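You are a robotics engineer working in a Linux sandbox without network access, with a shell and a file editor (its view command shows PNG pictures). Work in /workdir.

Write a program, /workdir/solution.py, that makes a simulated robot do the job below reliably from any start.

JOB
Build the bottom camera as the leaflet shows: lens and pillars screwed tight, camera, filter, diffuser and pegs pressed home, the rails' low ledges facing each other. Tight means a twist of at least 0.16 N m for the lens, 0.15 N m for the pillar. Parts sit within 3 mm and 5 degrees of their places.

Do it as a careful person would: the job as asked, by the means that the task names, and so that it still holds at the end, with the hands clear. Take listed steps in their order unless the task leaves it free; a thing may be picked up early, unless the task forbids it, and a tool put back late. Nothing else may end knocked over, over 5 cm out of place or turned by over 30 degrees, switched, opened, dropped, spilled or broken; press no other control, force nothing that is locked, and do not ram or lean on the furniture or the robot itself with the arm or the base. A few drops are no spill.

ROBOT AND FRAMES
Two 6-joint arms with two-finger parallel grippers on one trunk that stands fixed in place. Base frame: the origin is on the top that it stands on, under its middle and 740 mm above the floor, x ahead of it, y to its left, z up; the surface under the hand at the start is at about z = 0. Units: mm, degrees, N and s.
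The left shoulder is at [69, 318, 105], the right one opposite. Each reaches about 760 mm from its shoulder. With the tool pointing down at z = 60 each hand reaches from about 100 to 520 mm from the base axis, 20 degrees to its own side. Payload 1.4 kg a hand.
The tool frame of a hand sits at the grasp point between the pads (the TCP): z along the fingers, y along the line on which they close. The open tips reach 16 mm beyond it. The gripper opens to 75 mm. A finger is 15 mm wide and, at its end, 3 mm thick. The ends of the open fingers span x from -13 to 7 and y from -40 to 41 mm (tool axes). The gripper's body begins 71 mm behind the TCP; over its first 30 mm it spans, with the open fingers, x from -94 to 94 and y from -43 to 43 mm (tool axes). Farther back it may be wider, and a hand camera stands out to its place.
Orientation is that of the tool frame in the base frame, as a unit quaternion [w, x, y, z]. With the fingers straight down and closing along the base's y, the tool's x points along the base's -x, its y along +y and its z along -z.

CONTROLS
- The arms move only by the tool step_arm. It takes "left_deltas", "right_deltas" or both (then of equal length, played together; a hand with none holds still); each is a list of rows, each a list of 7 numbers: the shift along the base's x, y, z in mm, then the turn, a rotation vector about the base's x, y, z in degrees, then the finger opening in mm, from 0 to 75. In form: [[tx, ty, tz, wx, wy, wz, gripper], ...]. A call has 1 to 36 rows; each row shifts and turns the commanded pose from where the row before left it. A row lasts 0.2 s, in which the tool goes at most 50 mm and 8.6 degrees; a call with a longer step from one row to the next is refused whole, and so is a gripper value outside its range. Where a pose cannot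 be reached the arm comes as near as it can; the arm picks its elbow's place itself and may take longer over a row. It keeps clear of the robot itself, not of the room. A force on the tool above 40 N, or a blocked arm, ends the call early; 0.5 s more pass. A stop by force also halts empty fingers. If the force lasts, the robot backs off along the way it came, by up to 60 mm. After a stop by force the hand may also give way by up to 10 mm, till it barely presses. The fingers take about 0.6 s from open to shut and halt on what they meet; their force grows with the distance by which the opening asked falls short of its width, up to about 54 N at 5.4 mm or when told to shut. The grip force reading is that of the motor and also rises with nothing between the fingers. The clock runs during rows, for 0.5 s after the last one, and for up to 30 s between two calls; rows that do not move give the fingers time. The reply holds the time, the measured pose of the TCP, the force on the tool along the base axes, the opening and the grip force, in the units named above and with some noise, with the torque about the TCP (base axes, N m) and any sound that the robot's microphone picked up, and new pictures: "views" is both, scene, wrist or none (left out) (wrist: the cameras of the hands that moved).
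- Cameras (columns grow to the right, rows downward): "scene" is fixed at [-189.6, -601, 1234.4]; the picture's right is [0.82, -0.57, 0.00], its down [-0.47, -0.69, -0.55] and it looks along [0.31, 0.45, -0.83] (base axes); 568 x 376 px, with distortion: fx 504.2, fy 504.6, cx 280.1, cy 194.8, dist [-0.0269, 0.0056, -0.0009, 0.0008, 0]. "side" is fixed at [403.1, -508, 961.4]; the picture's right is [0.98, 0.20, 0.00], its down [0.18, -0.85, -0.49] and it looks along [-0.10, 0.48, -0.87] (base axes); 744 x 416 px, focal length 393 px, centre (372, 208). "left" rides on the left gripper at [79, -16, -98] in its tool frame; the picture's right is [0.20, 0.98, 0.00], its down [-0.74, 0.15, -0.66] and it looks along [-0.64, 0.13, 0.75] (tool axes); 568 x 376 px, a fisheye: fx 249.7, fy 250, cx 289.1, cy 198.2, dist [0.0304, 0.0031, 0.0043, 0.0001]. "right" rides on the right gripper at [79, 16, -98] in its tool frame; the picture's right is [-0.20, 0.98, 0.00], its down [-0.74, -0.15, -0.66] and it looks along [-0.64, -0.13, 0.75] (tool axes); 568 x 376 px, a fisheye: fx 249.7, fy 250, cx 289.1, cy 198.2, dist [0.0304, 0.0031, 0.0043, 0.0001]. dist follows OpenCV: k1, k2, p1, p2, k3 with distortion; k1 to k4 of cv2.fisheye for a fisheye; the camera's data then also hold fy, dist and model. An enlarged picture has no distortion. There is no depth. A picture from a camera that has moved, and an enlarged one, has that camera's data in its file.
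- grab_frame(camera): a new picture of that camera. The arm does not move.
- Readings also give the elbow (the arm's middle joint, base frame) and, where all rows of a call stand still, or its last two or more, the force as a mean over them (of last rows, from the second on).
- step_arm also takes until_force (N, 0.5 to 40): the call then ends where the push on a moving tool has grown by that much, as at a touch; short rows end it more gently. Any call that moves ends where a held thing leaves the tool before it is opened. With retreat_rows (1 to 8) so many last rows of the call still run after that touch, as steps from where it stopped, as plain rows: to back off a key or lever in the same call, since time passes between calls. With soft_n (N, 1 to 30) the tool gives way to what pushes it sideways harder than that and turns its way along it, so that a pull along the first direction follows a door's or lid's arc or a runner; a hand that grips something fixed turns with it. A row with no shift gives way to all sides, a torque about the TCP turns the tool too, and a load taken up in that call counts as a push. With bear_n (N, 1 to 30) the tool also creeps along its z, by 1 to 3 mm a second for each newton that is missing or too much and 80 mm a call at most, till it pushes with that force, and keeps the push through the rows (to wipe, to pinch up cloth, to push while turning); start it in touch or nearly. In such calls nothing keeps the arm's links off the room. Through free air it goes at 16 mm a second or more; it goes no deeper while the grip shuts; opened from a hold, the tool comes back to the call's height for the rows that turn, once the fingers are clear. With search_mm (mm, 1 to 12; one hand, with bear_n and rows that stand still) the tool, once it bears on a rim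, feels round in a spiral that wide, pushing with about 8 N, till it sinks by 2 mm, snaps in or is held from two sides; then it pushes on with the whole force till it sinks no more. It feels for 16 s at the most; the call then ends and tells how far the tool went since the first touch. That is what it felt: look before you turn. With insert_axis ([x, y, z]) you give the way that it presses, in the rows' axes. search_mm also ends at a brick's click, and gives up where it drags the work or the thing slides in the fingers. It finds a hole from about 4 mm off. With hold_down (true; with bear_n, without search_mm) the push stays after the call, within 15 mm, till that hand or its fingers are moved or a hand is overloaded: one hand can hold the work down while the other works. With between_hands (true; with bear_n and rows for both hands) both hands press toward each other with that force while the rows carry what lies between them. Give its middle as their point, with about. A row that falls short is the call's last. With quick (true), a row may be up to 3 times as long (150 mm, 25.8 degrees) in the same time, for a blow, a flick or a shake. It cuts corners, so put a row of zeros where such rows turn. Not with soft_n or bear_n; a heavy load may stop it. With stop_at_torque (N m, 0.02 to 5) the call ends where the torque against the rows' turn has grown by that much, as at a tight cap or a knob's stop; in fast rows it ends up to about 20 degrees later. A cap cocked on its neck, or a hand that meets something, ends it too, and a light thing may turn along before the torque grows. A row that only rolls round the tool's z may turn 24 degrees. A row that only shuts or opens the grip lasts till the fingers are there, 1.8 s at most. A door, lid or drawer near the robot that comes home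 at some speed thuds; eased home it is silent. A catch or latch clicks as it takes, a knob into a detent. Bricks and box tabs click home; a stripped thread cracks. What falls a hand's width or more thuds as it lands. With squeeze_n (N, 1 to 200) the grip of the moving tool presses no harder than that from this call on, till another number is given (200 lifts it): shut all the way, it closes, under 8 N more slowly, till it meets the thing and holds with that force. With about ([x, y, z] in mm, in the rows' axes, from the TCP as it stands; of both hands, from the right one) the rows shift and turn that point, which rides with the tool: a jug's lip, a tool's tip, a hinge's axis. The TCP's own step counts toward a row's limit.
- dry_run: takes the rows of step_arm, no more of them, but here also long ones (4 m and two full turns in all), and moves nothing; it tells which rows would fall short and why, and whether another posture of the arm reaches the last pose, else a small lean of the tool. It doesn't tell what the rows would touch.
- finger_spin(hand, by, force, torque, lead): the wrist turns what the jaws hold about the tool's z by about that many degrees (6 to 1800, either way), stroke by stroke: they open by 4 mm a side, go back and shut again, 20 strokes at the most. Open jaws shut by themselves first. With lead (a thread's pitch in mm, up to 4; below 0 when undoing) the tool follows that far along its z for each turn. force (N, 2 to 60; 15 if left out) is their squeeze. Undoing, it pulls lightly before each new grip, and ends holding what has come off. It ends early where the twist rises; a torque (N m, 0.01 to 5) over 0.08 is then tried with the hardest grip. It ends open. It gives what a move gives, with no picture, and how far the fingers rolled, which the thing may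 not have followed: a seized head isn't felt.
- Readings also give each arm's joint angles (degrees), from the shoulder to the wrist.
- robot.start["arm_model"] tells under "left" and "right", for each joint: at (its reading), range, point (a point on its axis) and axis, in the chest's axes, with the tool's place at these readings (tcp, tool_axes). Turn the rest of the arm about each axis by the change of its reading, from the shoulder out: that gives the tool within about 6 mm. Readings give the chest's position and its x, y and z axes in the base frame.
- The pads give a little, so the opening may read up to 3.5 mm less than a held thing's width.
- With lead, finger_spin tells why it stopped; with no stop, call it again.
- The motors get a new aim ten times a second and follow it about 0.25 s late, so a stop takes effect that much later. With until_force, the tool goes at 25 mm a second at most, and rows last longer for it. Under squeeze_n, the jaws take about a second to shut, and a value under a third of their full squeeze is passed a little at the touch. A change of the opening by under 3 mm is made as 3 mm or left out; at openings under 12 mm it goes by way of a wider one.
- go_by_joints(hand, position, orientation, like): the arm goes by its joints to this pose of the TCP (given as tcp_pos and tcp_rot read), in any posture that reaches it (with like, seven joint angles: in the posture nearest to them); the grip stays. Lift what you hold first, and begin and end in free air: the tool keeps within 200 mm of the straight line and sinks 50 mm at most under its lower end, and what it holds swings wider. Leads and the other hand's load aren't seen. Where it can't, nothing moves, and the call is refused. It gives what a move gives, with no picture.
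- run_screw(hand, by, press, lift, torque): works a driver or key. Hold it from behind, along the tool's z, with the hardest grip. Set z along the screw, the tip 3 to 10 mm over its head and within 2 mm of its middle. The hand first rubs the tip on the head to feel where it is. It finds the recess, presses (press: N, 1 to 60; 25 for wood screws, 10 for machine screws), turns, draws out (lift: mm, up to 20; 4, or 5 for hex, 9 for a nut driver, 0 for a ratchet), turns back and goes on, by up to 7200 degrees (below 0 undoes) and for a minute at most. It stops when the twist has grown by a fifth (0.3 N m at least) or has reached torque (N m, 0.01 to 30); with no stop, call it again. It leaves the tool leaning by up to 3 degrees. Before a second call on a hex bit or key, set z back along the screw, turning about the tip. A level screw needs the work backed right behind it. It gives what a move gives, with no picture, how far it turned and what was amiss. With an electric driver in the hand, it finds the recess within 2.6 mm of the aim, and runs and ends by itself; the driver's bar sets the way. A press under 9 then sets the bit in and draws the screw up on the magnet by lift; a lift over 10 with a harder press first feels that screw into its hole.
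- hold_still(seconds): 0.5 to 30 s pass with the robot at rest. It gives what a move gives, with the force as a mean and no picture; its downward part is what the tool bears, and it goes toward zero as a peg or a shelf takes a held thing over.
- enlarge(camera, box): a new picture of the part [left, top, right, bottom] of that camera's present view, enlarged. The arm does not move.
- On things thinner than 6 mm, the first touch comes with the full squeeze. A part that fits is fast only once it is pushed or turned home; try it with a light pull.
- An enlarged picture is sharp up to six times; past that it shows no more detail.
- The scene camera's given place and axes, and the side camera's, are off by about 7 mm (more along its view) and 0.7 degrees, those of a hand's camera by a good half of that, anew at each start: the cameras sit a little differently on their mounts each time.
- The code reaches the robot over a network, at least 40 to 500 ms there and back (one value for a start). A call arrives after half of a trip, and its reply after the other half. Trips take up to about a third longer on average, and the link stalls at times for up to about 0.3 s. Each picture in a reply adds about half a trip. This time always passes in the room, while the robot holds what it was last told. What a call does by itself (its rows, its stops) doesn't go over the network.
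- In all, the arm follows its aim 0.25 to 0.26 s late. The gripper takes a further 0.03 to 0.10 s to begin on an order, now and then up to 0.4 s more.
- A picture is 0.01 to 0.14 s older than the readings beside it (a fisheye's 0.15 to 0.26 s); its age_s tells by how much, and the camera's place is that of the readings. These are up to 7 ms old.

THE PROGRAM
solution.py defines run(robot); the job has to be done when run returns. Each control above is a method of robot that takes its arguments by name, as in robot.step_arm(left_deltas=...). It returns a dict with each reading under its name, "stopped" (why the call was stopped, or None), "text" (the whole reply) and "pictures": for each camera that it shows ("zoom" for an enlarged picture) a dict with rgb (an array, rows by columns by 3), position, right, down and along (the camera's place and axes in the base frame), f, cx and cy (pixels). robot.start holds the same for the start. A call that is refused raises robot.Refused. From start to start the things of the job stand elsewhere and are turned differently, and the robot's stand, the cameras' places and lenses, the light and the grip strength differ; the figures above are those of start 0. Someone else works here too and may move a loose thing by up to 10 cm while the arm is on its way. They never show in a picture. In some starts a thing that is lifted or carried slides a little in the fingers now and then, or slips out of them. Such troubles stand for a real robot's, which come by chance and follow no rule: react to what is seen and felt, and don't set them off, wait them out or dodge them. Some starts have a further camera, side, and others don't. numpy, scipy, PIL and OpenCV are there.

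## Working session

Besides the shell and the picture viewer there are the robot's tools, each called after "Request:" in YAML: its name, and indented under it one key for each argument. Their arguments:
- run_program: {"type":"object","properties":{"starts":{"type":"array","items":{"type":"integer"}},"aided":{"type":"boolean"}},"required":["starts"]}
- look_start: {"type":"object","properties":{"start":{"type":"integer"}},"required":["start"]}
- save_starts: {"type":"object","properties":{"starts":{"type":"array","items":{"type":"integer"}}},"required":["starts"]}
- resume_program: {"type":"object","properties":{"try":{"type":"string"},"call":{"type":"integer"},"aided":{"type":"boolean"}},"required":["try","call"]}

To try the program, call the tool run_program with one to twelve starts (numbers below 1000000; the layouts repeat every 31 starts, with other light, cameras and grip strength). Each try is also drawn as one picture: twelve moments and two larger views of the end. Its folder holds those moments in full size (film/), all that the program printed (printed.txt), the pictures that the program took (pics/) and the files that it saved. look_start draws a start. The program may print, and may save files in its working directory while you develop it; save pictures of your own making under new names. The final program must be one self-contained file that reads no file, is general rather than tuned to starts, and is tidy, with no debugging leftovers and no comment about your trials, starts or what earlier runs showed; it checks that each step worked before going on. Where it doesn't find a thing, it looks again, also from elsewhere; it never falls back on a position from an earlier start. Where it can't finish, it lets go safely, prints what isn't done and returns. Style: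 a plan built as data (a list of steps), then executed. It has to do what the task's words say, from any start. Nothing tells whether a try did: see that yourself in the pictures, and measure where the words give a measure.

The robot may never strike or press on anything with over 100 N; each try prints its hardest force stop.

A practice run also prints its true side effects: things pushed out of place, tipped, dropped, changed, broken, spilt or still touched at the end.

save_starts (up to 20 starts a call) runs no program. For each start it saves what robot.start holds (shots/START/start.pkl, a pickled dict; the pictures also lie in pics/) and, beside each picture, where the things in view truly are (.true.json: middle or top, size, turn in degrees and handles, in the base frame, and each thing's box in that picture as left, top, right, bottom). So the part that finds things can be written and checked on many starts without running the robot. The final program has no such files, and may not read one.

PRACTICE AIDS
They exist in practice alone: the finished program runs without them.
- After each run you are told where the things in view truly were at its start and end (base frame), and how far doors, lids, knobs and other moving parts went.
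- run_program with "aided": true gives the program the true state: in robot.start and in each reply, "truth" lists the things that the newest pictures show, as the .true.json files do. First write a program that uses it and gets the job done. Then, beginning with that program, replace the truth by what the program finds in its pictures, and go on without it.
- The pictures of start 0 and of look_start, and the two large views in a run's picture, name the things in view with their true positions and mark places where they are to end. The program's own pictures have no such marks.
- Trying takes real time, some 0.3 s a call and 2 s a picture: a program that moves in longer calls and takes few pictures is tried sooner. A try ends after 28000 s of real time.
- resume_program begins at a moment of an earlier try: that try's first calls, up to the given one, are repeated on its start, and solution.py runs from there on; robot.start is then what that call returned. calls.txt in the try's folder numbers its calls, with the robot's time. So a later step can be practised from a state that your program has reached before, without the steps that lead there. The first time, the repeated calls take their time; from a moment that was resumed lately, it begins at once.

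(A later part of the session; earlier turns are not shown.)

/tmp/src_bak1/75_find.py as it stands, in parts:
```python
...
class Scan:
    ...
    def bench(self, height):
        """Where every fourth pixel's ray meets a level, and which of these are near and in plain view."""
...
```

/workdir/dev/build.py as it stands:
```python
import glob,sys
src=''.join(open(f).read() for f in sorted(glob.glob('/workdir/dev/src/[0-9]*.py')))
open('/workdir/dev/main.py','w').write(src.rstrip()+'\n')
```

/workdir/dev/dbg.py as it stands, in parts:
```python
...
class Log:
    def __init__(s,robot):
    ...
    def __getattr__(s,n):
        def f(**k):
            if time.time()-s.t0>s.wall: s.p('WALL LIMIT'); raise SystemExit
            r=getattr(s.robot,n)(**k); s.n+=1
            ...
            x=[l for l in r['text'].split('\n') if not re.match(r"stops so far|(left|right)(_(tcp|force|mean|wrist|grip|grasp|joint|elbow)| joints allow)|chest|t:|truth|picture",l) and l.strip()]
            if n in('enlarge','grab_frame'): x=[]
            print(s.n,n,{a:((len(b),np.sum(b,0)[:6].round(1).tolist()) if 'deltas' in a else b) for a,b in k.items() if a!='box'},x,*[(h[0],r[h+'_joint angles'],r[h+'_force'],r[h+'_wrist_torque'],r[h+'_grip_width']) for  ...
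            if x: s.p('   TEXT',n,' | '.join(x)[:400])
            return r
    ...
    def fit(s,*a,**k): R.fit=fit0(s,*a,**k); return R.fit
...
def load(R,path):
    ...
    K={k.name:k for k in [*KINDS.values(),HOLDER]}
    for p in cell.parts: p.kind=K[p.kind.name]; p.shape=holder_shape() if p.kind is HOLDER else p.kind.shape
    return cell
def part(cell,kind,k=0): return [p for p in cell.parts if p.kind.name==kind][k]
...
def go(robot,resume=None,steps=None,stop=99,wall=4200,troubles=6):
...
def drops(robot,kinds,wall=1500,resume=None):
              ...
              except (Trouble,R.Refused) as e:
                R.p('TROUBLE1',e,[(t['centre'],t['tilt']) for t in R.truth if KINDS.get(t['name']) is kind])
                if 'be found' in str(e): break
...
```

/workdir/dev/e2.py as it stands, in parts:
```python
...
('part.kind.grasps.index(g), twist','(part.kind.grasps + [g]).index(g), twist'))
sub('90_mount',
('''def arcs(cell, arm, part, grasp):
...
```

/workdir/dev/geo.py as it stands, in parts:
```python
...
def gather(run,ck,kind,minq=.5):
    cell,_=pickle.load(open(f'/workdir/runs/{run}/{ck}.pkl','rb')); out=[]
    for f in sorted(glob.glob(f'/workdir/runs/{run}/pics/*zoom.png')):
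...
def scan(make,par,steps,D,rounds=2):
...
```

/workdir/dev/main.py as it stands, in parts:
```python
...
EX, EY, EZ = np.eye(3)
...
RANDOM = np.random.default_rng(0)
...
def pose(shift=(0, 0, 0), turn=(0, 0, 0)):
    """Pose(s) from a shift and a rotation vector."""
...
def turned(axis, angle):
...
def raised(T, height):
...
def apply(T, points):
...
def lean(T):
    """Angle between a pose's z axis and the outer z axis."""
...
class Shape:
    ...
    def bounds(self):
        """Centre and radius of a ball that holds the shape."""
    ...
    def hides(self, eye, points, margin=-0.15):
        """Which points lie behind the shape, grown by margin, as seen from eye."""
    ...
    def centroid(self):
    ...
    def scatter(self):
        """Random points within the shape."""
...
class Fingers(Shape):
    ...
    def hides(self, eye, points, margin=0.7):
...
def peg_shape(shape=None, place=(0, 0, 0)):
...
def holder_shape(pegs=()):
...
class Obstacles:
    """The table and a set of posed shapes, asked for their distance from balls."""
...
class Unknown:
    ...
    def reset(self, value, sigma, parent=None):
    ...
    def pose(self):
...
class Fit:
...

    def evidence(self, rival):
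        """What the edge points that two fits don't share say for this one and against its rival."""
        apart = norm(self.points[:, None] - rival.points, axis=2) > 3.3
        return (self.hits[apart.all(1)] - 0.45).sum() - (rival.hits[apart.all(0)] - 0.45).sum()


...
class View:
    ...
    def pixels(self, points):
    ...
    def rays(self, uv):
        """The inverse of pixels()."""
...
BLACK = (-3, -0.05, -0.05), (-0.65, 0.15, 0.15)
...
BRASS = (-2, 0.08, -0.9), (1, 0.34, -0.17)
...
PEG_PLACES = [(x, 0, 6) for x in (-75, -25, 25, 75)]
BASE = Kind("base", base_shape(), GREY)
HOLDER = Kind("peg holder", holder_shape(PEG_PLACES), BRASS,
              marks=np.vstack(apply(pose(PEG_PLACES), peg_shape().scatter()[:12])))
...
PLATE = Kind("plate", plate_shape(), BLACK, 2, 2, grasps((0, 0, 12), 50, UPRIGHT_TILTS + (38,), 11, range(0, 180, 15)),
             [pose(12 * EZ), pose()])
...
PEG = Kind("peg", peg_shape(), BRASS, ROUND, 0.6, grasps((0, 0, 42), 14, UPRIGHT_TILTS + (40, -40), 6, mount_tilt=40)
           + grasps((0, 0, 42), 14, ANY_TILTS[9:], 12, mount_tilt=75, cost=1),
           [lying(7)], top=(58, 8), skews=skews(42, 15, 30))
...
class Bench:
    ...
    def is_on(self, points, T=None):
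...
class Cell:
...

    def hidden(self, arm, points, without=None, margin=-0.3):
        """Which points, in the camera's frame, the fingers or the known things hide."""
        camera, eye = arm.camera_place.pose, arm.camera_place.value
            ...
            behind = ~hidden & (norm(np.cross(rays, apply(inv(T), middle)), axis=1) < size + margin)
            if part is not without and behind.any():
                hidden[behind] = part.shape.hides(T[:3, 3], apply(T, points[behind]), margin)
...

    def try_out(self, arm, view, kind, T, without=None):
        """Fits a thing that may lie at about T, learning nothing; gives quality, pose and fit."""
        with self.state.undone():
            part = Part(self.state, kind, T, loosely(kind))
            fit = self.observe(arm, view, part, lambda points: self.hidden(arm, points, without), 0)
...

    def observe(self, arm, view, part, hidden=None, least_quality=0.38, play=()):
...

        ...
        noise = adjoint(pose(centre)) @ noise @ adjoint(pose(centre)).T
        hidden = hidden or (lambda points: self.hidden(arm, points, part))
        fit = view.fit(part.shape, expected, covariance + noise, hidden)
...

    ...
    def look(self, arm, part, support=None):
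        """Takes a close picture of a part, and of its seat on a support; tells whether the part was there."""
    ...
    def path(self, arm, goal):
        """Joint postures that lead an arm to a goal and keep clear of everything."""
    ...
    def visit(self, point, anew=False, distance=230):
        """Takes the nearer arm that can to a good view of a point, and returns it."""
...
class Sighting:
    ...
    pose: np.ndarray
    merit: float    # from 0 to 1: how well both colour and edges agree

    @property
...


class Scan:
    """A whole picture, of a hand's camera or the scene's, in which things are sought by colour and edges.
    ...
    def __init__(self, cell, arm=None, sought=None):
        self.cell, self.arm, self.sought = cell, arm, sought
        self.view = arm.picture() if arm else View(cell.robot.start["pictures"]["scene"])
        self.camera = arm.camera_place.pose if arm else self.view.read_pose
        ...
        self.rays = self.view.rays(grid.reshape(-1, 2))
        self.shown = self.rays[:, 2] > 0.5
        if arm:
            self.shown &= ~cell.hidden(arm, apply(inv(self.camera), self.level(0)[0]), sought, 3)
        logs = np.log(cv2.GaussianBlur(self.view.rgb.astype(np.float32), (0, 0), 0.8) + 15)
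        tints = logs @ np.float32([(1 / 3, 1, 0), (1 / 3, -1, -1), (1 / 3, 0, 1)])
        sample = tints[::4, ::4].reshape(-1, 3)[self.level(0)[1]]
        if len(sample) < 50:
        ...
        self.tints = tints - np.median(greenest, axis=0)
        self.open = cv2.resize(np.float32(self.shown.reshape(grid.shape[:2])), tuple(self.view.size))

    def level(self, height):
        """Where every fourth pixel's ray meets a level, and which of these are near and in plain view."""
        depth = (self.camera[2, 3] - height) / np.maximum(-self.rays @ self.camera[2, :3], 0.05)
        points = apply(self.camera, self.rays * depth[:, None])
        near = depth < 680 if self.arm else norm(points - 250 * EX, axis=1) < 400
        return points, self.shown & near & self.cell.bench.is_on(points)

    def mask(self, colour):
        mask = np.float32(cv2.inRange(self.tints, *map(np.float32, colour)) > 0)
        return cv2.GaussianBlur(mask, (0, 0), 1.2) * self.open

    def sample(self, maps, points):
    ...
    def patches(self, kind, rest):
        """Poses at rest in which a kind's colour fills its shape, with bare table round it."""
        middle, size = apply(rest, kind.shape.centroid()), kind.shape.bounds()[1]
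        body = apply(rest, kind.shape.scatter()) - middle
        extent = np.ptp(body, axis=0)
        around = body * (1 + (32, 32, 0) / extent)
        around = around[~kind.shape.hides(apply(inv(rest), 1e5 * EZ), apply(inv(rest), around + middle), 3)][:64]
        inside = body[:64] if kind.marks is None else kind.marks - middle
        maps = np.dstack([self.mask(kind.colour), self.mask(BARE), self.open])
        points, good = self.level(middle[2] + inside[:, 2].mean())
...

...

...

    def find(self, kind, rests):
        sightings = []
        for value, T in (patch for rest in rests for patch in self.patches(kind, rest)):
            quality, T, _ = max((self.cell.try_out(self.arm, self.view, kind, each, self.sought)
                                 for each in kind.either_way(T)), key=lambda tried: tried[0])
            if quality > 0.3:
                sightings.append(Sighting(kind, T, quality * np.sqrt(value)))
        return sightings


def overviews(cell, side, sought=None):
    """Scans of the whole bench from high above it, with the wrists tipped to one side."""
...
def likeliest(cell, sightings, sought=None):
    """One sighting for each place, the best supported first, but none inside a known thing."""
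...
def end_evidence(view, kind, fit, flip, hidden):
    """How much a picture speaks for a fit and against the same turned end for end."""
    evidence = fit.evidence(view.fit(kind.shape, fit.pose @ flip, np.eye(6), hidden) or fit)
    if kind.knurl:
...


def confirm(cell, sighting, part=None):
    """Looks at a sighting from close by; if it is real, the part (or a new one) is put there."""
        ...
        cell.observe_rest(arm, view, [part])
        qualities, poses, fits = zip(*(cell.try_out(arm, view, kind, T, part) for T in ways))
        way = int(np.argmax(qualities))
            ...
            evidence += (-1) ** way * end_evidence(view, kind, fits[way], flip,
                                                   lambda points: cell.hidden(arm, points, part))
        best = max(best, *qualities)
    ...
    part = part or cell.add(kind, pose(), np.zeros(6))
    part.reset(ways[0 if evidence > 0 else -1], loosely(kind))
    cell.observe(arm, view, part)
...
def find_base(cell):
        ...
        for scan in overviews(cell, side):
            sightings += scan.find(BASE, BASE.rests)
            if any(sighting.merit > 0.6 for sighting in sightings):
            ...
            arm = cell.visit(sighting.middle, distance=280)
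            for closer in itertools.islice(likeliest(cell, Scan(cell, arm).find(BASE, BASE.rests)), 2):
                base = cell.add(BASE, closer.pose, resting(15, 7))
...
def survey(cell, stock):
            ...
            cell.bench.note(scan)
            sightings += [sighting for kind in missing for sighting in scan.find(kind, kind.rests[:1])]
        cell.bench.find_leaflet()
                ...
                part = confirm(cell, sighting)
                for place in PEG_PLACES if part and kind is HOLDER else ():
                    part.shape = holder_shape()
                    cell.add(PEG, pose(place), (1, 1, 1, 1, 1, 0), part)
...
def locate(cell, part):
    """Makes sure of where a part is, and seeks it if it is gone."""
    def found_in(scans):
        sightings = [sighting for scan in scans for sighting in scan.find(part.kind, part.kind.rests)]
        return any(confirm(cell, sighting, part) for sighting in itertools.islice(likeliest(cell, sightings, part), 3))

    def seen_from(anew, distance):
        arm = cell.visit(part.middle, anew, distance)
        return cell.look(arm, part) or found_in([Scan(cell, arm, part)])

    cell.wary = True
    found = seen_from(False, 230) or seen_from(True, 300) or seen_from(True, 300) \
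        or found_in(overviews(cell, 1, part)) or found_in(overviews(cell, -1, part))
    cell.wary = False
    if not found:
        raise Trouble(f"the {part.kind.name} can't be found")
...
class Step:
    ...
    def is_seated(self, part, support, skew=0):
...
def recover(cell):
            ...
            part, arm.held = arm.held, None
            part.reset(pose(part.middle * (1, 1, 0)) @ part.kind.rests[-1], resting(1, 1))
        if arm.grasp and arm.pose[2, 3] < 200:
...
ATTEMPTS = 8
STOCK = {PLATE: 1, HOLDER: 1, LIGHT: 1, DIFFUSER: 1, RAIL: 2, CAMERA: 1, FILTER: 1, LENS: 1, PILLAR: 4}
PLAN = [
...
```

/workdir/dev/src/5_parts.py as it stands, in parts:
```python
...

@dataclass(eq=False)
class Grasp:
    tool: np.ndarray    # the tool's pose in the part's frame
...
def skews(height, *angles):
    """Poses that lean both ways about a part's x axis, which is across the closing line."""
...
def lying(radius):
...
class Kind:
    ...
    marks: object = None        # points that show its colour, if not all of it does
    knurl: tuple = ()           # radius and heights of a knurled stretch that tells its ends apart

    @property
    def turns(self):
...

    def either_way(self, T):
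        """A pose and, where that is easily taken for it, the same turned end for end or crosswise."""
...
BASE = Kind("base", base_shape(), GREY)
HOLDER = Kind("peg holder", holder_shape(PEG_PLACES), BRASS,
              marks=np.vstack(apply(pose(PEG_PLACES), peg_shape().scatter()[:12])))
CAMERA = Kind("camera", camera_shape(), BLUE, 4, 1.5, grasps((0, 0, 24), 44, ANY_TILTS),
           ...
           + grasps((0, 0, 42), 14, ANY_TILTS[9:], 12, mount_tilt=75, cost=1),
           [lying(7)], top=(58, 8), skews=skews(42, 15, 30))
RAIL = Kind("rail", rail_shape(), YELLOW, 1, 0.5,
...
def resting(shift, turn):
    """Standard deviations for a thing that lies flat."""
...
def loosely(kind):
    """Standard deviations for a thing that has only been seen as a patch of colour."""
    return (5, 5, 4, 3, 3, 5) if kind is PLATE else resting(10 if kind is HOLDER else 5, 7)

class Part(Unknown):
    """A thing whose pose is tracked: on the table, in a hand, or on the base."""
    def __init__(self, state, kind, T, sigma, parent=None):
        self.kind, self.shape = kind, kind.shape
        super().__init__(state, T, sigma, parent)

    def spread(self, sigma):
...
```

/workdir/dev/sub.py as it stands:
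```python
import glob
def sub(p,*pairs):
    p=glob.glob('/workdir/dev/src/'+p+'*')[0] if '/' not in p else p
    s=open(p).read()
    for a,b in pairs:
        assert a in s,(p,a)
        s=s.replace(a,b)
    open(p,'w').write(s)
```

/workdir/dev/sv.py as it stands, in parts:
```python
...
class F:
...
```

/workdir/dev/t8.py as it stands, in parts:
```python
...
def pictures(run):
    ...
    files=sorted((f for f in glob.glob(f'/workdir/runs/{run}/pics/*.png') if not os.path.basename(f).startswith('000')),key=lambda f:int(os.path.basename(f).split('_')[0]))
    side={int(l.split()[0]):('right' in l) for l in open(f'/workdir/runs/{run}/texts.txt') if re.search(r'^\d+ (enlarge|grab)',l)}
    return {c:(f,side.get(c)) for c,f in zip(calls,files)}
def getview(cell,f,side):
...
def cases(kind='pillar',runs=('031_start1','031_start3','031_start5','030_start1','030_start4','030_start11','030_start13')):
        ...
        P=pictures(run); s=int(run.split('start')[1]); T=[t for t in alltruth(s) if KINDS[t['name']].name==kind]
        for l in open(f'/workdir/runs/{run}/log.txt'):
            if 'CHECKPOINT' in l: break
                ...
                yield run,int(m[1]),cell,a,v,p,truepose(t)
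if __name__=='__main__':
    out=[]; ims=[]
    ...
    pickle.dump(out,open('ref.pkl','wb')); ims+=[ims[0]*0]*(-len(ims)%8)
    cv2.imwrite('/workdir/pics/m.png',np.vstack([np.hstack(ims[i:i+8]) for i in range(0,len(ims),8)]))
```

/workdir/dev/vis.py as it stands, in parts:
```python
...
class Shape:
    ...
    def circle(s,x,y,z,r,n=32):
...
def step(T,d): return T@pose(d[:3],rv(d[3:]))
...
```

```bash
cd /workdir/dev; cp -r src src_036; cat > e1.py <<'E'
from sub import sub
sub('6_world',
('''    def hidden(self, arm, points, without=None, margin=-0.3):
        """Which points, in the camera's frame, the fingers or the known things hide."""''',
'''    def hidden(self, arm, points, without=(), margin=-0.3):
        """Which points, in the camera's frame, the fingers or the known parts hide, but for those named."""'''),
("            if part is not without and behind.any():","            if part not in without and behind.any():"),
('''    def try_out(self, arm, view, kind, T, without=None):''','''    def try_out(self, arm, view, kind, T, sigma, without=()):'''),
("part = Part(self.state, kind, T, loosely(kind))","part = Part(self.state, kind, T, sigma)"),
("self.hidden(arm, points, part))","self.hidden(arm, points, [part]))"),
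)
sub('3_vision',
('''    def evidence(self, rival):
        """What the edge points that two fits don't share say for this one and against its rival."""
        apart = norm(self.points[:, None] - rival.points, axis=2) > 3.3''',
'''    def evidence(self, rival, detail):
        """What the edge points that two fits don't share say for this one and against its rival."""
        apart = norm(self.points[:, None] - rival.points, axis=2) > detail'''))
sub('5_parts',
('''    knurl: tuple = ()           # radius and heights of a knurled stretch that tells its ends apart
''','''    knurl: tuple = ()           # radius and heights of a knurled stretch that tells its ends apart
    detail: float = 3.3         # by how much, at the least, edges differ that tell its ends apart
'''),
('''    def either_way(self, T):''','''    def resembles(self, other):
        lows, highs = zip(self.colour, other.colour)
        return (np.max(lows, 0) < np.min(highs, 0)).all()

    def probes(self, rest):
        """The middle of a thing at rest, and from there points that show its colour and points round it."""
        middle = apply(rest, self.shape.centroid())
        body = apply(rest, self.shape.scatter()) - middle
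        around = body * (1 + (32, 32, 0) / np.ptp(body, axis=0))
        beside = ~self.shape.hides(apply(inv(rest), 1e5 * EZ), apply(inv(rest), around + middle), 3)
        return middle, body[:64] if self.marks is None else self.marks - middle, around[beside][:64]

    def either_way(self, T):'''),
('''HOLDER = Kind("peg holder", holder_shape(PEG_PLACES), BRASS,
              marks=np.vstack(apply(pose(PEG_PLACES), peg_shape().scatter()[:12])))''',
'''HOLDER = Kind("peg holder", holder_shape(), BLACK)
FULL_HOLDER = Kind("peg holder", holder_shape(PEG_PLACES), BRASS,
                   marks=np.vstack(apply(pose(PEG_PLACES), peg_shape().scatter()[:12])))'''),
("[lying(7)], top=(58, 8), skews=skews(42, 15, 30))","[lying(7), pose()], top=(58, 8), skews=skews(42, 15, 30), detail=0.5)"),
("10 if kind is HOLDER else 5","10 if kind is FULL_HOLDER else 5"),
('''        self.kind, self.shape = kind, kind.shape
        super().__init__(state, T, sigma, parent)
''','''        self.kind = kind
        super().__init__(state, T, sigma, parent)

    @property
    def shape(self):
        return self.kind.shape
'''))
sub('90_mount',("STOCK = {PLATE: 1, HOLDER: 1,","STOCK = {PLATE: 1, FULL_HOLDER: 1,"),
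("@ part.kind.rests[-1], resting(1, 1))","@ part.kind.rests[0], resting(1, 1))"))
sub('75_find',
('''    merit: float    # from 0 to 1: how well both colour and edges agree
''','''    sigma: tuple
    merit: float    # from 0 to 1: how well it agrees with the pictures
'''),
('''        self.cell, self.arm, self.sought = cell, arm, sought
''','''        self.cell, self.arm = cell, arm
'''),
('''        self.shown = self.rays[:, 2] > 0.5
        if arm:
            self.shown &= ~cell.hidden(arm, apply(inv(self.camera), self.level(0)[0]), sought, 3)
''','''        self.shown = self.uncovered([sought])
'''),
("        sample = tints[::4, ::4].reshape(-1, 3)[self.level(0)[1]]","        sample = tints[::4, ::4].reshape(-1, 3)[self.shown & self.level(0)[1]]"),
('''        self.open = cv2.resize(np.float32(self.shown.reshape(grid.shape[:2])), tuple(self.view.size))
''','''        self.open = cv2.resize(np.float32(self.shown.reshape(grid.shape[:2])), tuple(self.view.size))
        if sought:
            unlike = [part for part in cell.parts if not part.kind.resembles(sought.kind)]
            unexplained = np.float32(self.uncovered([sought, *unlike]).reshape(grid.shape[:2]))
            self.traces = self.mask(sought.kind.colour, cv2.resize(unexplained, tuple(self.view.size)))

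    def uncovered(self, without):
        """At which of every fourth pixel no known thing is seen, but for the parts named."""
        shown = self.rays[:, 2] > 0.5
        if self.arm:
            shown &= ~self.cell.hidden(self.arm, apply(inv(self.camera), self.level(0)[0]), without, 3)
        return shown
'''),
('''which of these are near and in plain view."""''','''which of these are near and over the table."""'''),
("return points, self.shown & near & self.cell.bench.is_on(points)","return points, near & self.cell.bench.is_on(points)"),
('''    def mask(self, colour):
        mask = np.float32(cv2.inRange(self.tints, *map(np.float32, colour)) > 0)
        return cv2.GaussianBlur(mask, (0, 0), 1.2) * self.open
''','''    def mask(self, colour, where=None):
        mask = np.float32(cv2.inRange(self.tints, *map(np.float32, colour)) > 0)
        return cv2.GaussianBlur(mask, (0, 0), 1.2) * (self.open if where is None else where)
'''),
('''        middle, size = apply(rest, kind.shape.centroid()), kind.shape.bounds()[1]
        body = apply(rest, kind.shape.scatter()) - middle
        extent = np.ptp(body, axis=0)
        around = body * (1 + (32, 32, 0) / extent)
        around = around[~kind.shape.hides(apply(inv(rest), 1e5 * EZ), apply(inv(rest), around + middle), 3)][:64]
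        inside = body[:64] if kind.marks is None else kind.marks - middle
''','''        middle, inside, around = kind.probes(rest)
        size, extent = kind.shape.bounds()[1], np.ptp(apply(rest, kind.shape.scatter()), axis=0)
'''),
('''    def find(self, kind, rests):
        sightings = []
        for value, T in (patch for rest in rests for patch in self.patches(kind, rest)):
            quality, T, _ = max((self.cell.try_out(self.arm, self.view, kind, each, self.sought)
                                 for each in kind.either_way(T)), key=lambda tried: tried[0])
            if quality > 0.3:
                sightings.append(Sighting(kind, T, quality * np.sqrt(value)))
        return sightings
''','''    def find(self, kind):
        """Sightings of a kind that lies on the table as it is laid out."""
        sightings = []
        for value, T in self.patches(kind, kind.rests[0]):
            quality, T, _ = max((self.cell.try_out(self.arm, self.view, kind, each, loosely(kind))
                                 for each in kind.either_way(T)), key=lambda tried: tried[0])
            if quality > 0.3:
                sightings.append(Sighting(kind, T, loosely(kind), quality * np.sqrt(value)))
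        return sightings


def seek(cell, scans, part, rest):
    """Sightings of a lost part that lies about as at rest, on anything, from its colour in several scans."""
    kind, things = part.kind, Obstacles(cell.things([part]), cell.bench)
    middle, inside, around = kind.probes(rest)
    balls, size = kind.shape.balls(), kind.shape.bounds()[1]
    balls = balls[np.linspace(0, len(balls) - 1, 40).astype(int)]
    maps = [(scan, np.dstack([scan.traces, np.maximum(scan.open, scan.traces)])) for scan in scans]

    def poses(places):
        return pose(places[..., :3], places[..., 3:] * (1, 1, 0)) @ turned(EZ, places[..., 5]) @ pose(-middle) @ rest

    def scores(places):
        T = poses(places) @ inv(rest) @ pose(middle)
        within, beside = (sum(scan.sample(both, apply(T, each)).mean(1) for scan, both in maps)
                          for each in (inside[:32], around[:32]))
        gaps = things.gaps(apply(poses(places), balls[:, :3]), balls[:, 3])
        return (within[:, 0] - beside[:, 0] / 2) / (within[:, 1] + 0.4) \\
            - (np.abs(gaps) - 2).clip(0) / 40 - norm(places[:, 3:5], axis=1) / 300

    seeds = np.vstack([points[near & (scan.traces[::4, ::4].ravel() > 0.4)] for scan in scans
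                       for points, near in (scan.level(middle[2] + level) for level in LEVELS)])
    if not len(seeds):
        return []
    places = np.c_[RANDOM.choice(seeds, 4000), np.zeros((4000, 2)), RANDOM.uniform(-180, 180, 4000)]
    for width in (1.5, 1, 1, 0.6, 0.4, 0.2, 0):
        values, peaks = scores(places), []
        for _ in range(2 + int(4 * width)):
            peaks.append((values.max(), places[values.argmax()]))
            values[norm(places[:, :3] - peaks[-1][1][:3], axis=1) < size / 2] = -9
        places = np.array([place for _, place in peaks])
        jitter = RANDOM.normal(size=(150, 1, 6)) * width * (4 + size / 20, 4 + size / 20, 3, 5, 5, 3 + 300 / size)
        places = np.vstack([places, *(places + jitter * (RANDOM.random((150, 1, 6)) < 0.6))])
    sightings = []
    for value, place in peaks:
        is_flat = abs(place[2] - middle[2]) < 4.5 and norm(place[3:5]) < 9
        if is_flat:
            place[2:5] = middle[2], 0, 0
        if value > 0.3:
            sightings.append(Sighting(kind, poses(place), loosely(kind) if is_flat else (5, 5, 4, 6, 6, 7), value))
    return sightings
'''),
('''@dataclass(eq=False)
class Sighting:''','''LEVELS = (0, 0, 7, 14, 30, 60, 100, 130)    # heights at which a fallen part is sought


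@dataclass(eq=False)
class Sighting:'''),
("np.eye(6), hidden) or fit)","np.eye(6), hidden) or fit, kind.detail)"),
("cell.try_out(arm, view, kind, T, part) for T in ways","cell.try_out(arm, view, kind, T, sighting.sigma, [part]) for T in ways"),
("cell.hidden(arm, points, part))","cell.hidden(arm, points, [part]))"),
("part.reset(ways[0 if evidence > 0 else -1], loosely(kind))","part.reset(ways[0 if evidence > 0 else -1], sighting.sigma)"),
("scan.find(BASE, BASE.rests)","scan.find(BASE)"),("Scan(cell, arm).find(BASE, BASE.rests)","Scan(cell, arm).find(BASE)"),
("scan.find(kind, kind.rests[:1])","scan.find(kind)"),
('''kind is HOLDER else ():
                    part.shape = holder_shape()''','''kind is FULL_HOLDER else ():
                    part.kind = HOLDER'''),
('''    def found_in(scans):
        sightings = [sighting for scan in scans for sighting in scan.find(part.kind, part.kind.rests)]
        return any(confirm(cell, sighting, part) for sighting in itertools.islice(likeliest(cell, sightings, part), 3))

    def seen_from(anew, distance):
        arm = cell.visit(part.middle, anew, distance)
        return cell.look(arm, part) or found_in([Scan(cell, arm, part)])

    cell.wary = True
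    found = seen_from(False, 230) or seen_from(True, 300) or seen_from(True, 300) \\
        or found_in(overviews(cell, 1, part)) or found_in(overviews(cell, -1, part))
    cell.wary = False
''','''    def is_there(anew, distance):
        arm = cell.visit(part.middle, anew, distance)
        scans.append(Scan(cell, arm, part))
        return cell.look(arm, part)

    def is_found(more=()):
        scans.extend(more)
        sightings = [sighting for rest in part.kind.rests for sighting in seek(cell, scans, part, rest)]
        return any(confirm(cell, sighting, part) for sighting in sorted(sightings, key=lambda one: -one.merit)[:3])

    cell.wary, scans = True, []
    found = is_there(False, 230) or is_there(True, 300) or is_there(True, 300) or is_found() \\
        or is_found(overviews(cell, 1, part)) or is_found(overviews(cell, -1, part))
    cell.wary = False
'''))
sub('/workdir/dev/dbg.py',("p.kind=K[p.kind.name]; p.shape=holder_shape() if p.kind is HOLDER else p.kind.shape","p.kind=K[p.kind.name]"))
E
python e1.py && python build.py
cat > t14.py <<'E'
from t8 import *
def events(run):
    L=open(f'/workdir/runs/{run}/log.txt').read().split('\n'); ck='c0'; grabs=[int(l.split()[0]) for l in open(f'/workdir/runs/{run}/texts.txt') if 'grab_frame' in l]
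    for i,l in enumerate(L):
        m=re.match(r'\[(\d+) .*DROP ([a-z ]+) [\d.]+ \[(.*)\]',l)
        if m:
            end=next((x for x in L[i:] if 'FOUND' in x or 'TROUBLE1' in x),None)
            if end: yield m[2],int(m[1]),np.array(m[3].split(),float),[g for g in grabs if int(m[1])<g<=int(end[1:].split()[0])],ck,end
        m=re.match(r'.*CHECKPOINT (\w+)',l)
        if m: ck=m[1]
if __name__=='__main__':
  ims=[]
  for s in map(int,sys.argv[1:]):
    run=f'036_start{s}'; P=pictures(run)
    for name,n,at,grabs,ck,end in events(run):
        if len(grabs)<2 and name!='peg': continue
        cell=load(F(),f'{run}/{ck}.pkl')
        for a in cell.arms: a.held=None
        p=min((p for p in cell.parts if p.kind.name==name),key=lambda p:norm(p.middle-at))
        for q in cell.parts:
            if isinstance(q.parent,Arm): q.parent=None
        if name=='peg':
            gone=[q for q in cell.parts if q.kind is PEG and q.parent]; p=gone[0]
            for q in [q for q in cell.parts if q.kind is PEG and q is not p and not q.parent]: pass
        scans=[]
        for g in grabs[:3]:
            a,v=getview(cell,*P[g]); a.picture=lambda points=None:v; a.reply={a.side+'_grip_width':27}; scans.append(Scan(cell,a,p))
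        if not scans: continue
        t0=time.time(); S=sorted([x for r in p.kind.rests for x in seek(cell,scans,p,r)],key=lambda x:-x.merit)
        print(run,name,n,len(scans),end[end.index(']')+2:][:120],'%.1fs'%(time.time()-t0))
        for x in S[:3]: print('     ',round(x.merit,2),x.middle,round(lean(x.pose)),x.sigma[2])
E
python t14.py 0 4 6 10
```

```text
036_start0 peg 125 1 FOUND peg [398, 499, 12] yaw -58 tilt 102 z [-3, 27] est [413.4 497.5   7. ] lean 90.0 0.9s
      0.71 [410.22 499.26   7.  ] 90 0.15
      0.7 [420.2  505.69  20.82] 89 4
      0.67 [391.   485.76  32.38] 0 0.15
036_start0 peg 179 1 FOUND peg [513, 514, 7] yaw -145 tilt 90 z [-2, 17] est [528.4 514.2   7. ] lean 90.0 0.9s
      0.69 [529.85 513.88   7.  ] 90 0.15
      0.53 [508.9  511.94  22.63] 90 4
      0.51 [496.31 519.66  26.63] 43 4
036_start0 peg 284 2 FOUND peg [306, 435, 7] yaw -9 tilt 90 z [-3, 17] est [317.5 439.    7. ] lean 90.0 1.4s
      0.77 [507.3  422.27  16.05] 82 4
      0.74 [490.16 421.62  21.7 ] 89 4
      0.63 [495.15 418.35  28.77] 21 4
036_start0 peg 393 1 FOUND peg [198, 3, 7] yaw -46 tilt 90 z [-3, 17] est [203.6   4.3   6.9] lean 90.0 0.9s
      0.71 [479.   351.56  46.79] 0 4
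      0.71 [506.5  423.71  20.12] 90 4
      0.69 [503.44 418.44  37.8 ] 91 4
036_start4 rail 127 3 FOUND rail [464, -152, 7] yaw -93 tilt 90 z [0, 14] est [ 469.2 -161.4    8. ] lean 0.1 1.0s
      0.84 [ 469.03 -174.78    6.81] 0 0.15
      0.74 [ 471.25 -135.44    6.81] 0 0.15
036_start4 peg 184 3 TROUBLE1 the peg can't be found [([386.0, 17.0, 40.0], 0), ([384.0, -33.0, 40.0], 0), ([383.0, -83.0, 40.0], 0), ([347.0 2.0s
      0.81 [ 349.91 -228.22   45.74] 0 4
      0.79 [ 361.39 -244.06   23.72] 90 4
      0.76 [ 352.92 -231.04   31.72] 87 4
036_start6 peg 131 3 TROUBLE1 the peg can't be found [([327.0, 169.0, 40.0], 0), ([321.0, 119.0, 40.0], 0), ([316.0, 69.0, 40.0], 0)] 2.0s
      0.8 [350.79 -33.14  32.38] 0 0.15
      0.56 [ 586.45 -375.32   41.44] 92 4
      0.56 [ 599.51 -374.25   64.56] 93 4
036_start6 peg 235 3 TROUBLE1 the peg can't be found [([327.0, 169.0, 40.0], 0), ([321.0, 119.0, 40.0], 0), ([369.0, -1.0, 34.0], 0)] 2.0s
      0.81 [380.54   0.44  32.38] 0 0.15
      0.8 [349.26 -34.91  32.38] 0 0.15
      0.72 [358.17 -48.61  28.89] 89 4
036_start10 peg 201 1 FOUND peg [426, 14, 40] yaw -95 tilt 0 z [6, 73] est [ 372.  -347.9    7. ] lean 90.0 0.9s
      0.67 [ 348.45 -331.65   45.69] 0 4
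      0.58 [ 356.33 -336.16   19.43] 90 4
      0.55 [ 556.43 -443.29   64.98] 93 4
036_start10 camera 249 2 FOUND camera [380, -123, 22] yaw -115 tilt 90 z [0, 44] est [ 381.  -124.3   21.9] lean 90.0 1.4s
      0.74 [ 371.8  -121.44   22.  ] 90 0.15
      0.72 [ 375.39 -120.59   21.69] 0 0.15
      0.56 [ 370.12 -140.4    22.  ] 90 0.15
```

```bash
cd /workdir/dev; cat > t15.py <<'E'
from t8 import *
ims=[]
for s in (0,2,8):
    run=f'036_start{s}'; P=pictures(run); L=open(f'/workdir/runs/{run}/log.txt').read().split('\n')
    for i,l in enumerate(L):
        m=re.match(r'\[(\d+) .*CONFIRM peg \[(.*?)\] ([\d.]+) \[(.*?)\] (.*)',l)
        if m and max(map(float,m[4].split()))>0.65:
            ck=next((x.split()[-1] for x in L[i:] if 'CHECKPOINT' in x))
            cell=load(F(),f'{run}/{ck}.pkl'); mid=np.array(m[2].split(),float)
            p=min((p for p in cell.parts if p.kind is PEG),key=lambda p:norm(p.middle-mid))
            if norm(p.middle-mid)>20: continue
            a,v=getview(cell,*P[int(m[1])]); a.reply={a.side+'_grip_width':27}
            ways=PEG.either_way(p.pose); flip=inv(ways[0])@ways[1]
            q,T,fits=zip(*(cell.try_out(a,v,PEG,w,loosely(PEG),[p]) for w in ways)); w=int(np.argmax(q)); ev=[]
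            for d in (0.1,0.3,0.5,1,3.3):
                PEG.detail=d; ev.append((-1)**w*end_evidence(v,PEG,fits[w],flip,lambda x:cell.hidden(a,x,[p])))
            print(len(ims),s,m[1],np.array(q),np.array(ev),len(fits[w].points))
            im=np.ascontiguousarray(v.rgb[:,:,::-1]); u=v.pixels(apply(inv(a.camera_place.pose)@T[0],EZ*75)); cv2.circle(im,tuple(u.astype(int)),9,(0,0,255),-1)
            im=cv2.resize(im,(300,300),interpolation=cv2.INTER_AREA); cv2.putText(im,f'{len(ims)}',(3,14),0,.5,(0,0,255),1); ims.append(im)
ims+=[ims[0]*0]*(-len(ims)%6)
cv2.imwrite('/workdir/pics/m.png',np.vstack([np.hstack(ims[i:i+6]) for i in range(0,len(ims),6)]))
E
python t15.py
```

```text
0 0 134 [0.82 0.68] [7.9 7.9 7.9 4.9 4.2] 65
1 0 136 [0.86 0.74] [7.66 7.66 7.66 7.66 0.1 ] 65
2 0 138 [0.79 0.69] [6.3  6.3  6.3  8.3  0.55] 73
3 0 140 [0.82 0.71] [ 7.95  7.65  7.75  9.65 -0.45] 65
4 0 192 [0.88 0.66] [18.89 19.89 20.32 13.37  0.  ] 78
5 0 194 [0.89 0.69] [12.  11.  12.  15.1  0. ] 76
6 0 196 [0.89 0.71] [12.25 12.24 12.25 12.25  0.45] 74
7 0 198 [0.82 0.65] [17.6 17.6 19.6 10.6  0. ] 78
8 0 304 [0.84 0.82] [2.9 2.9 2.9 0.9 2. ] 61
9 0 306 [0.79 0.59] [10.   12.   12.    9.    0.45] 49
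10 0 308 [0.83 0.67] [ -0.29  -0.27  -0.29  -2.29 -11.35] 53
11 0 310 [0.85 0.7 ] [12.4  13.47 12.37 11.4   8.  ] 78
12 0 408 [0.91 0.68] [8.75 8.85 9.3  8.3  2.75] 69
13 0 410 [0.94 0.74] [12.65 12.17 10.35 10.96  2.65] 64
14 0 412 [0.86 0.71] [10.05 10.05 10.05 10.05  4.3 ] 74
15 2 130 [0.93 0.69] [21. 21. 21. 14.  0.] 78
16 2 132 [0.85 0.59] [14.54 14.05 13.05 13.59  0.  ] 76
17 2 134 [0.89 0.69] [15.3  15.28 15.3  13.21  1.1 ] 76
18 2 136 [0.79 0.55] [14.   15.   16.   17.    1.65] 77
19 2 375 [0.88 0.63] [10.54  9.54  9.54  7.54  0.  ] 44
20 2 377 [0.87 0.66] [10.8 10.8 10.8  9.8  0.9] 47
21 2 379 [0.78 0.58] [19.47 18.49 14.48 11.48  0.55] 77
22 2 381 [0.85 0.6 ] [10.04 10.01 10.01  9.02 -0.03] 47
23 8 135 [0.73 0.52] [16.33 15.42 15.3  12.3   1.1 ] 78
24 8 137 [0.92 0.7 ] [18.45 18.45 17.45 15.45  0.  ] 73
25 8 141 [0.82 0.55] [13.18 13.18 13.18 11.    0.  ] 76
26 8 252 [0.88 0.69] [12.8  13.3  12.8  11.8   0.45] 74
27 8 254 [0.88 0.5 ] [22. 22. 19. 11.  0.] 74
28 8 256 [0.78 0.47] [10.7 12.7 12.7 10.7  2.9] 74
29 8 258 [0.88 0.65] [15. 15. 15. 11.  0.] 74
```

View /workdir/pics/m.png

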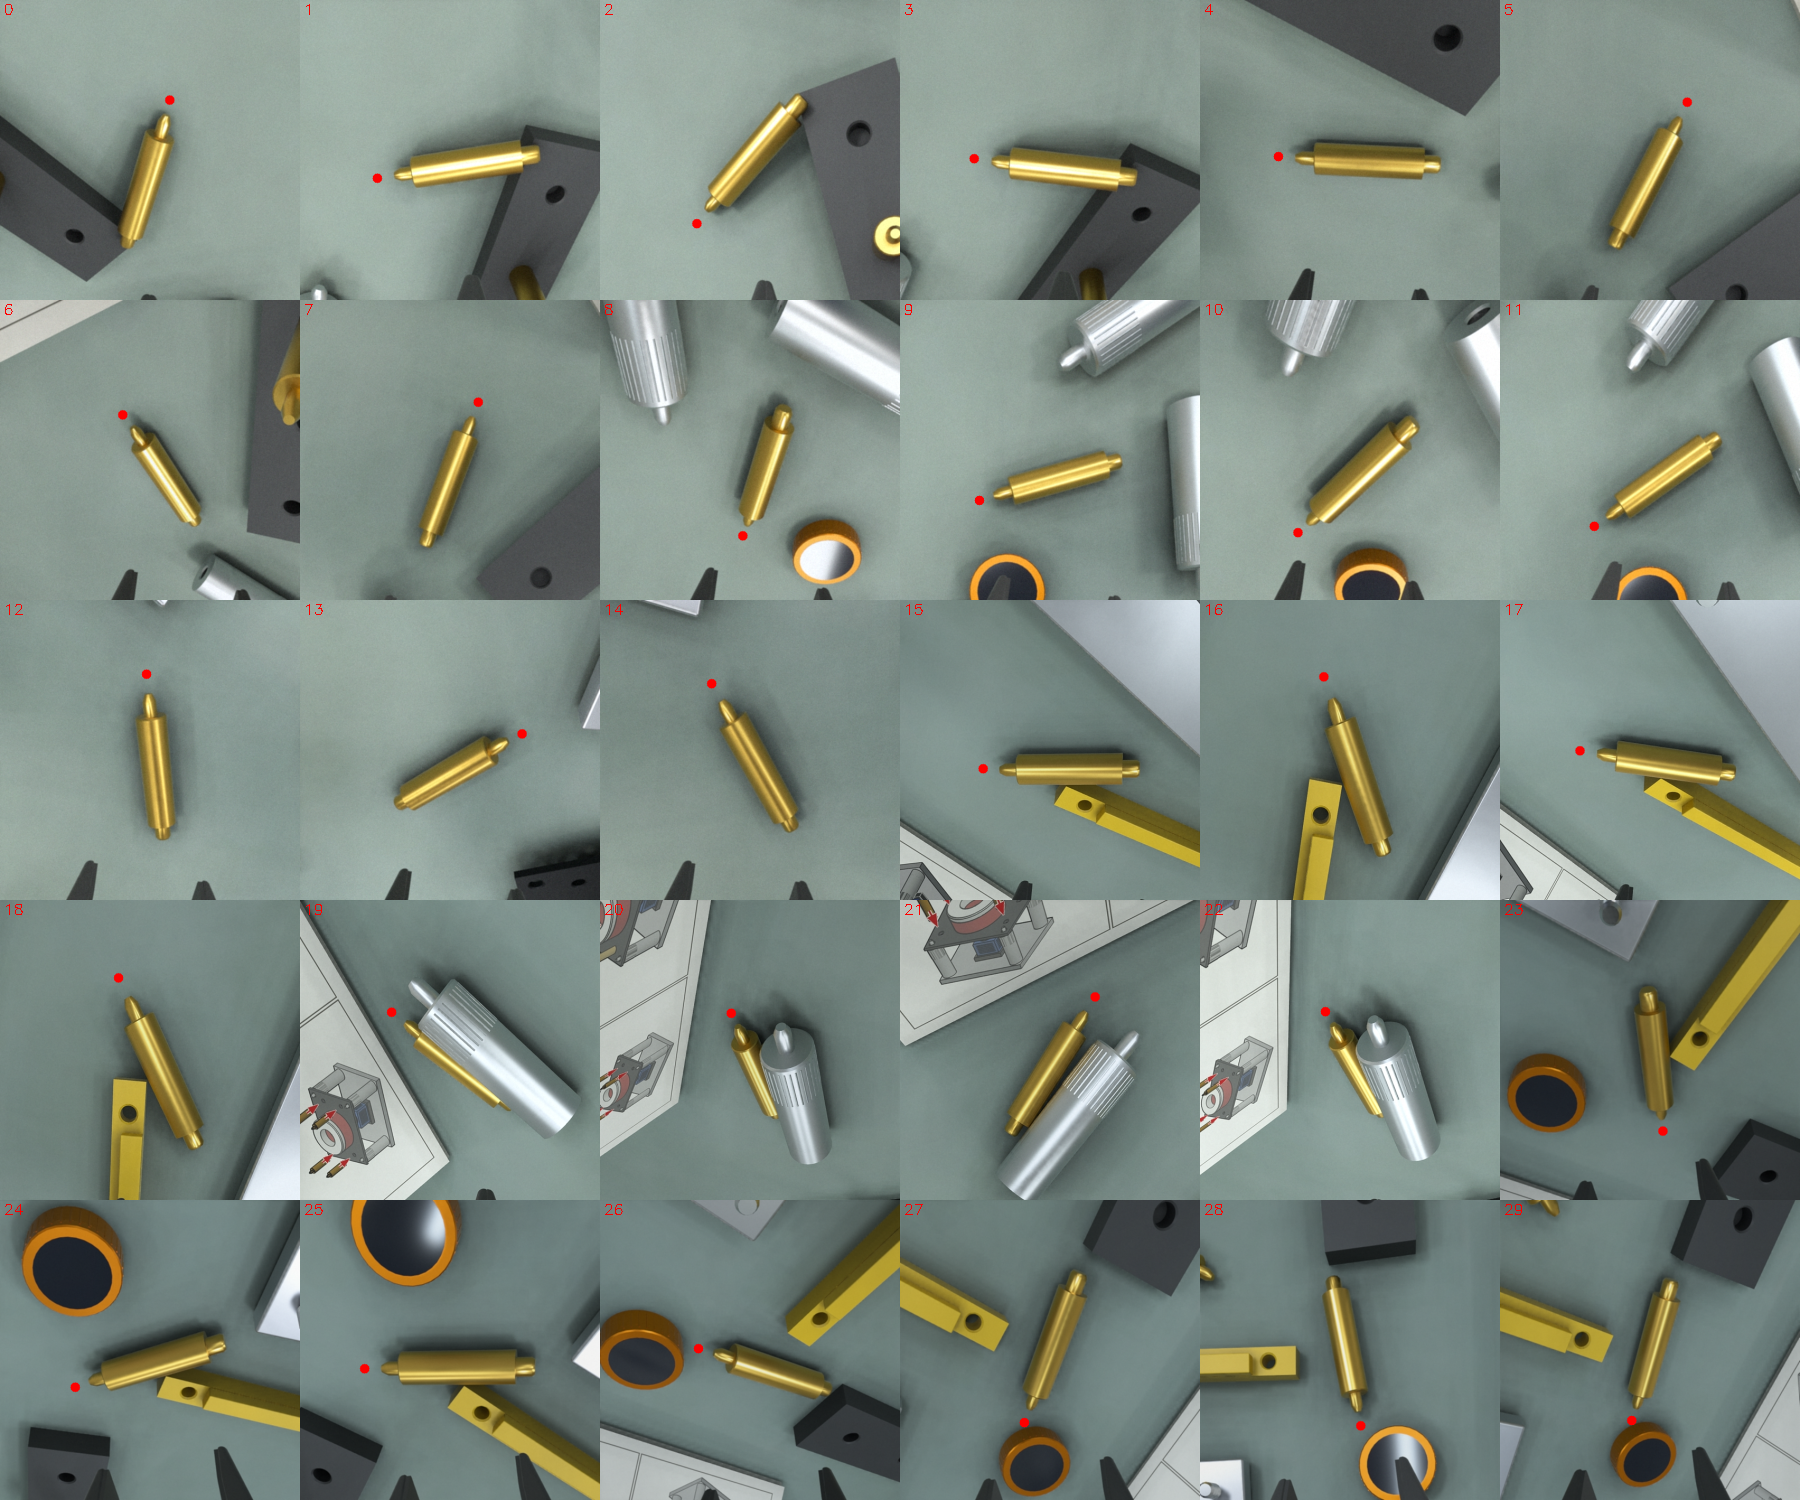

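```bash
cd /workdir/dev; cat > e2.py <<'E'
from sub import sub
sub('6_world',
('''tells whether the part was there."""''','''tells how well the part fits."""'''),
("        return fit is not None\n","        return fit.quality if fit else 0\n"))
sub('75_find',
("        return cell.look(arm, part)\n","        return cell.look(arm, part) > (0 if part.parent else 0.5)\n"),
("for each in (inside[:32], around[:32]))","for each in (inside, around[:32]))"),
("loosely(kind) if is_flat else (5, 5, 4, 6, 6, 7), value))","resting(4 + size / 16, 7) if is_flat else (5, 5, 4, 6, 6, 7), value))"),
)
sub('90_mount',
('''    def misfit(self, part, support):
        """How far a part is from its place: to the side, above it, and by the turn."""
        T = inv(support.pose @ self.place @ part.kind.turns) @ part.pose
        T = T[T[:, 0, 0].argmax()]
''','''    def place_for(self, part, support):
        """Of the places that look the same, the one that a part is turned least from."""
        places = self.place @ part.kind.turns
        return places[(inv(support.pose @ places) @ part.pose)[:, 0, 0].argmax()]

    def misfit(self, part, support):
        """How far a part is from its place: to the side, above it, and by the turn."""
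        T = inv(support.pose @ self.place_for(part, support)) @ part.pose
'''),
('''angle < 4 + skew
''','''angle < 4 + skew

    def note_seated(self, part, support):
        part.reset(raised(self.place_for(part, support), self.seat), (0.4, 0.4, 0.5, 0.4, 0.4, 0.5), support)
'''),
('''            arm.held, spin = None, np.degrees(np.arctan2(turn[1, 0], turn[0, 0]))
            part.reset(step.place @ pose(step.seat * EZ, spin * EZ), (0.4, 0.4, 0.5, 0.4, 0.4, 0.5), support)
''','''            step.note_seated(part, support)
            arm.held = None
'''),
('''    if part.parent is support and step.is_seated(part, support):
        if not step.fix:
''','''    if part.parent not in cell.arms and step.is_seated(part, support):
        step.note_seated(part, support)
        if not step.fix:
'''))
E
python e2.py && python build.py && python t14.py 4 | head -4; cd ..; for s in 1 11 7; do grep -E "FINISHED" runs/035_start$s/log.txt; done; cat > solution.py <<'E'
import sys; sys.path.insert(0,'/workdir/dev')
from dbg import *
def run(robot): go(robot,wall=6500,troubles=8)
E
```

```text
036_start4 rail 127 3 FOUND rail [464, -152, 7] yaw -93 tilt 90 z [0, 14] est [ 469.2 -161.4    8. ] lean 0.1 1.5s
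      0.83 [ 470.4  -160.26    6.81] 0 0.15
      0.74 [ 468.   -199.68    6.81] 0 0.15
036_start4 peg 184 3 TROUBLE1 the peg can't be found [([386.0, 17.0, 40.0], 0), ([384.0, -33.0, 40.0], 0), ([383.0, -83.0, 40.0], 0), ([347.0 2.6s
[1337 2985] FINISHED cpu 623
[1333 3176] FINISHED cpu 640
[1220 2850] FINISHED cpu 558
```

```bash
cd /workdir/dev; python - <<'E'
from sub import sub
sub('90_mount',('''        step.note_seated(part, support)
        if not step.fix:
''','''        if part.parent is not support:
            step.note_seated(part, support)
        if not step.fix:
'''))
E
python build.py; python -c "import dbg"; grep -h STEP ../runs/035_start1/log.txt | tail -2; free -m; df -h /workdir | tail -1; du -sh ../runs
```

```text
[1262 2835] STEP 14 rail cpu 602 MB 120
[1296 2901] STEP 15 rail cpu 612 MB 120
               total        used        free      shared  buff/cache   available
Mem:            3984         402        3345          13         479        3582
Swap:              0           0           0
/dev/vda        252G  8.7G   73G  11% /
5.3G	../runs
```

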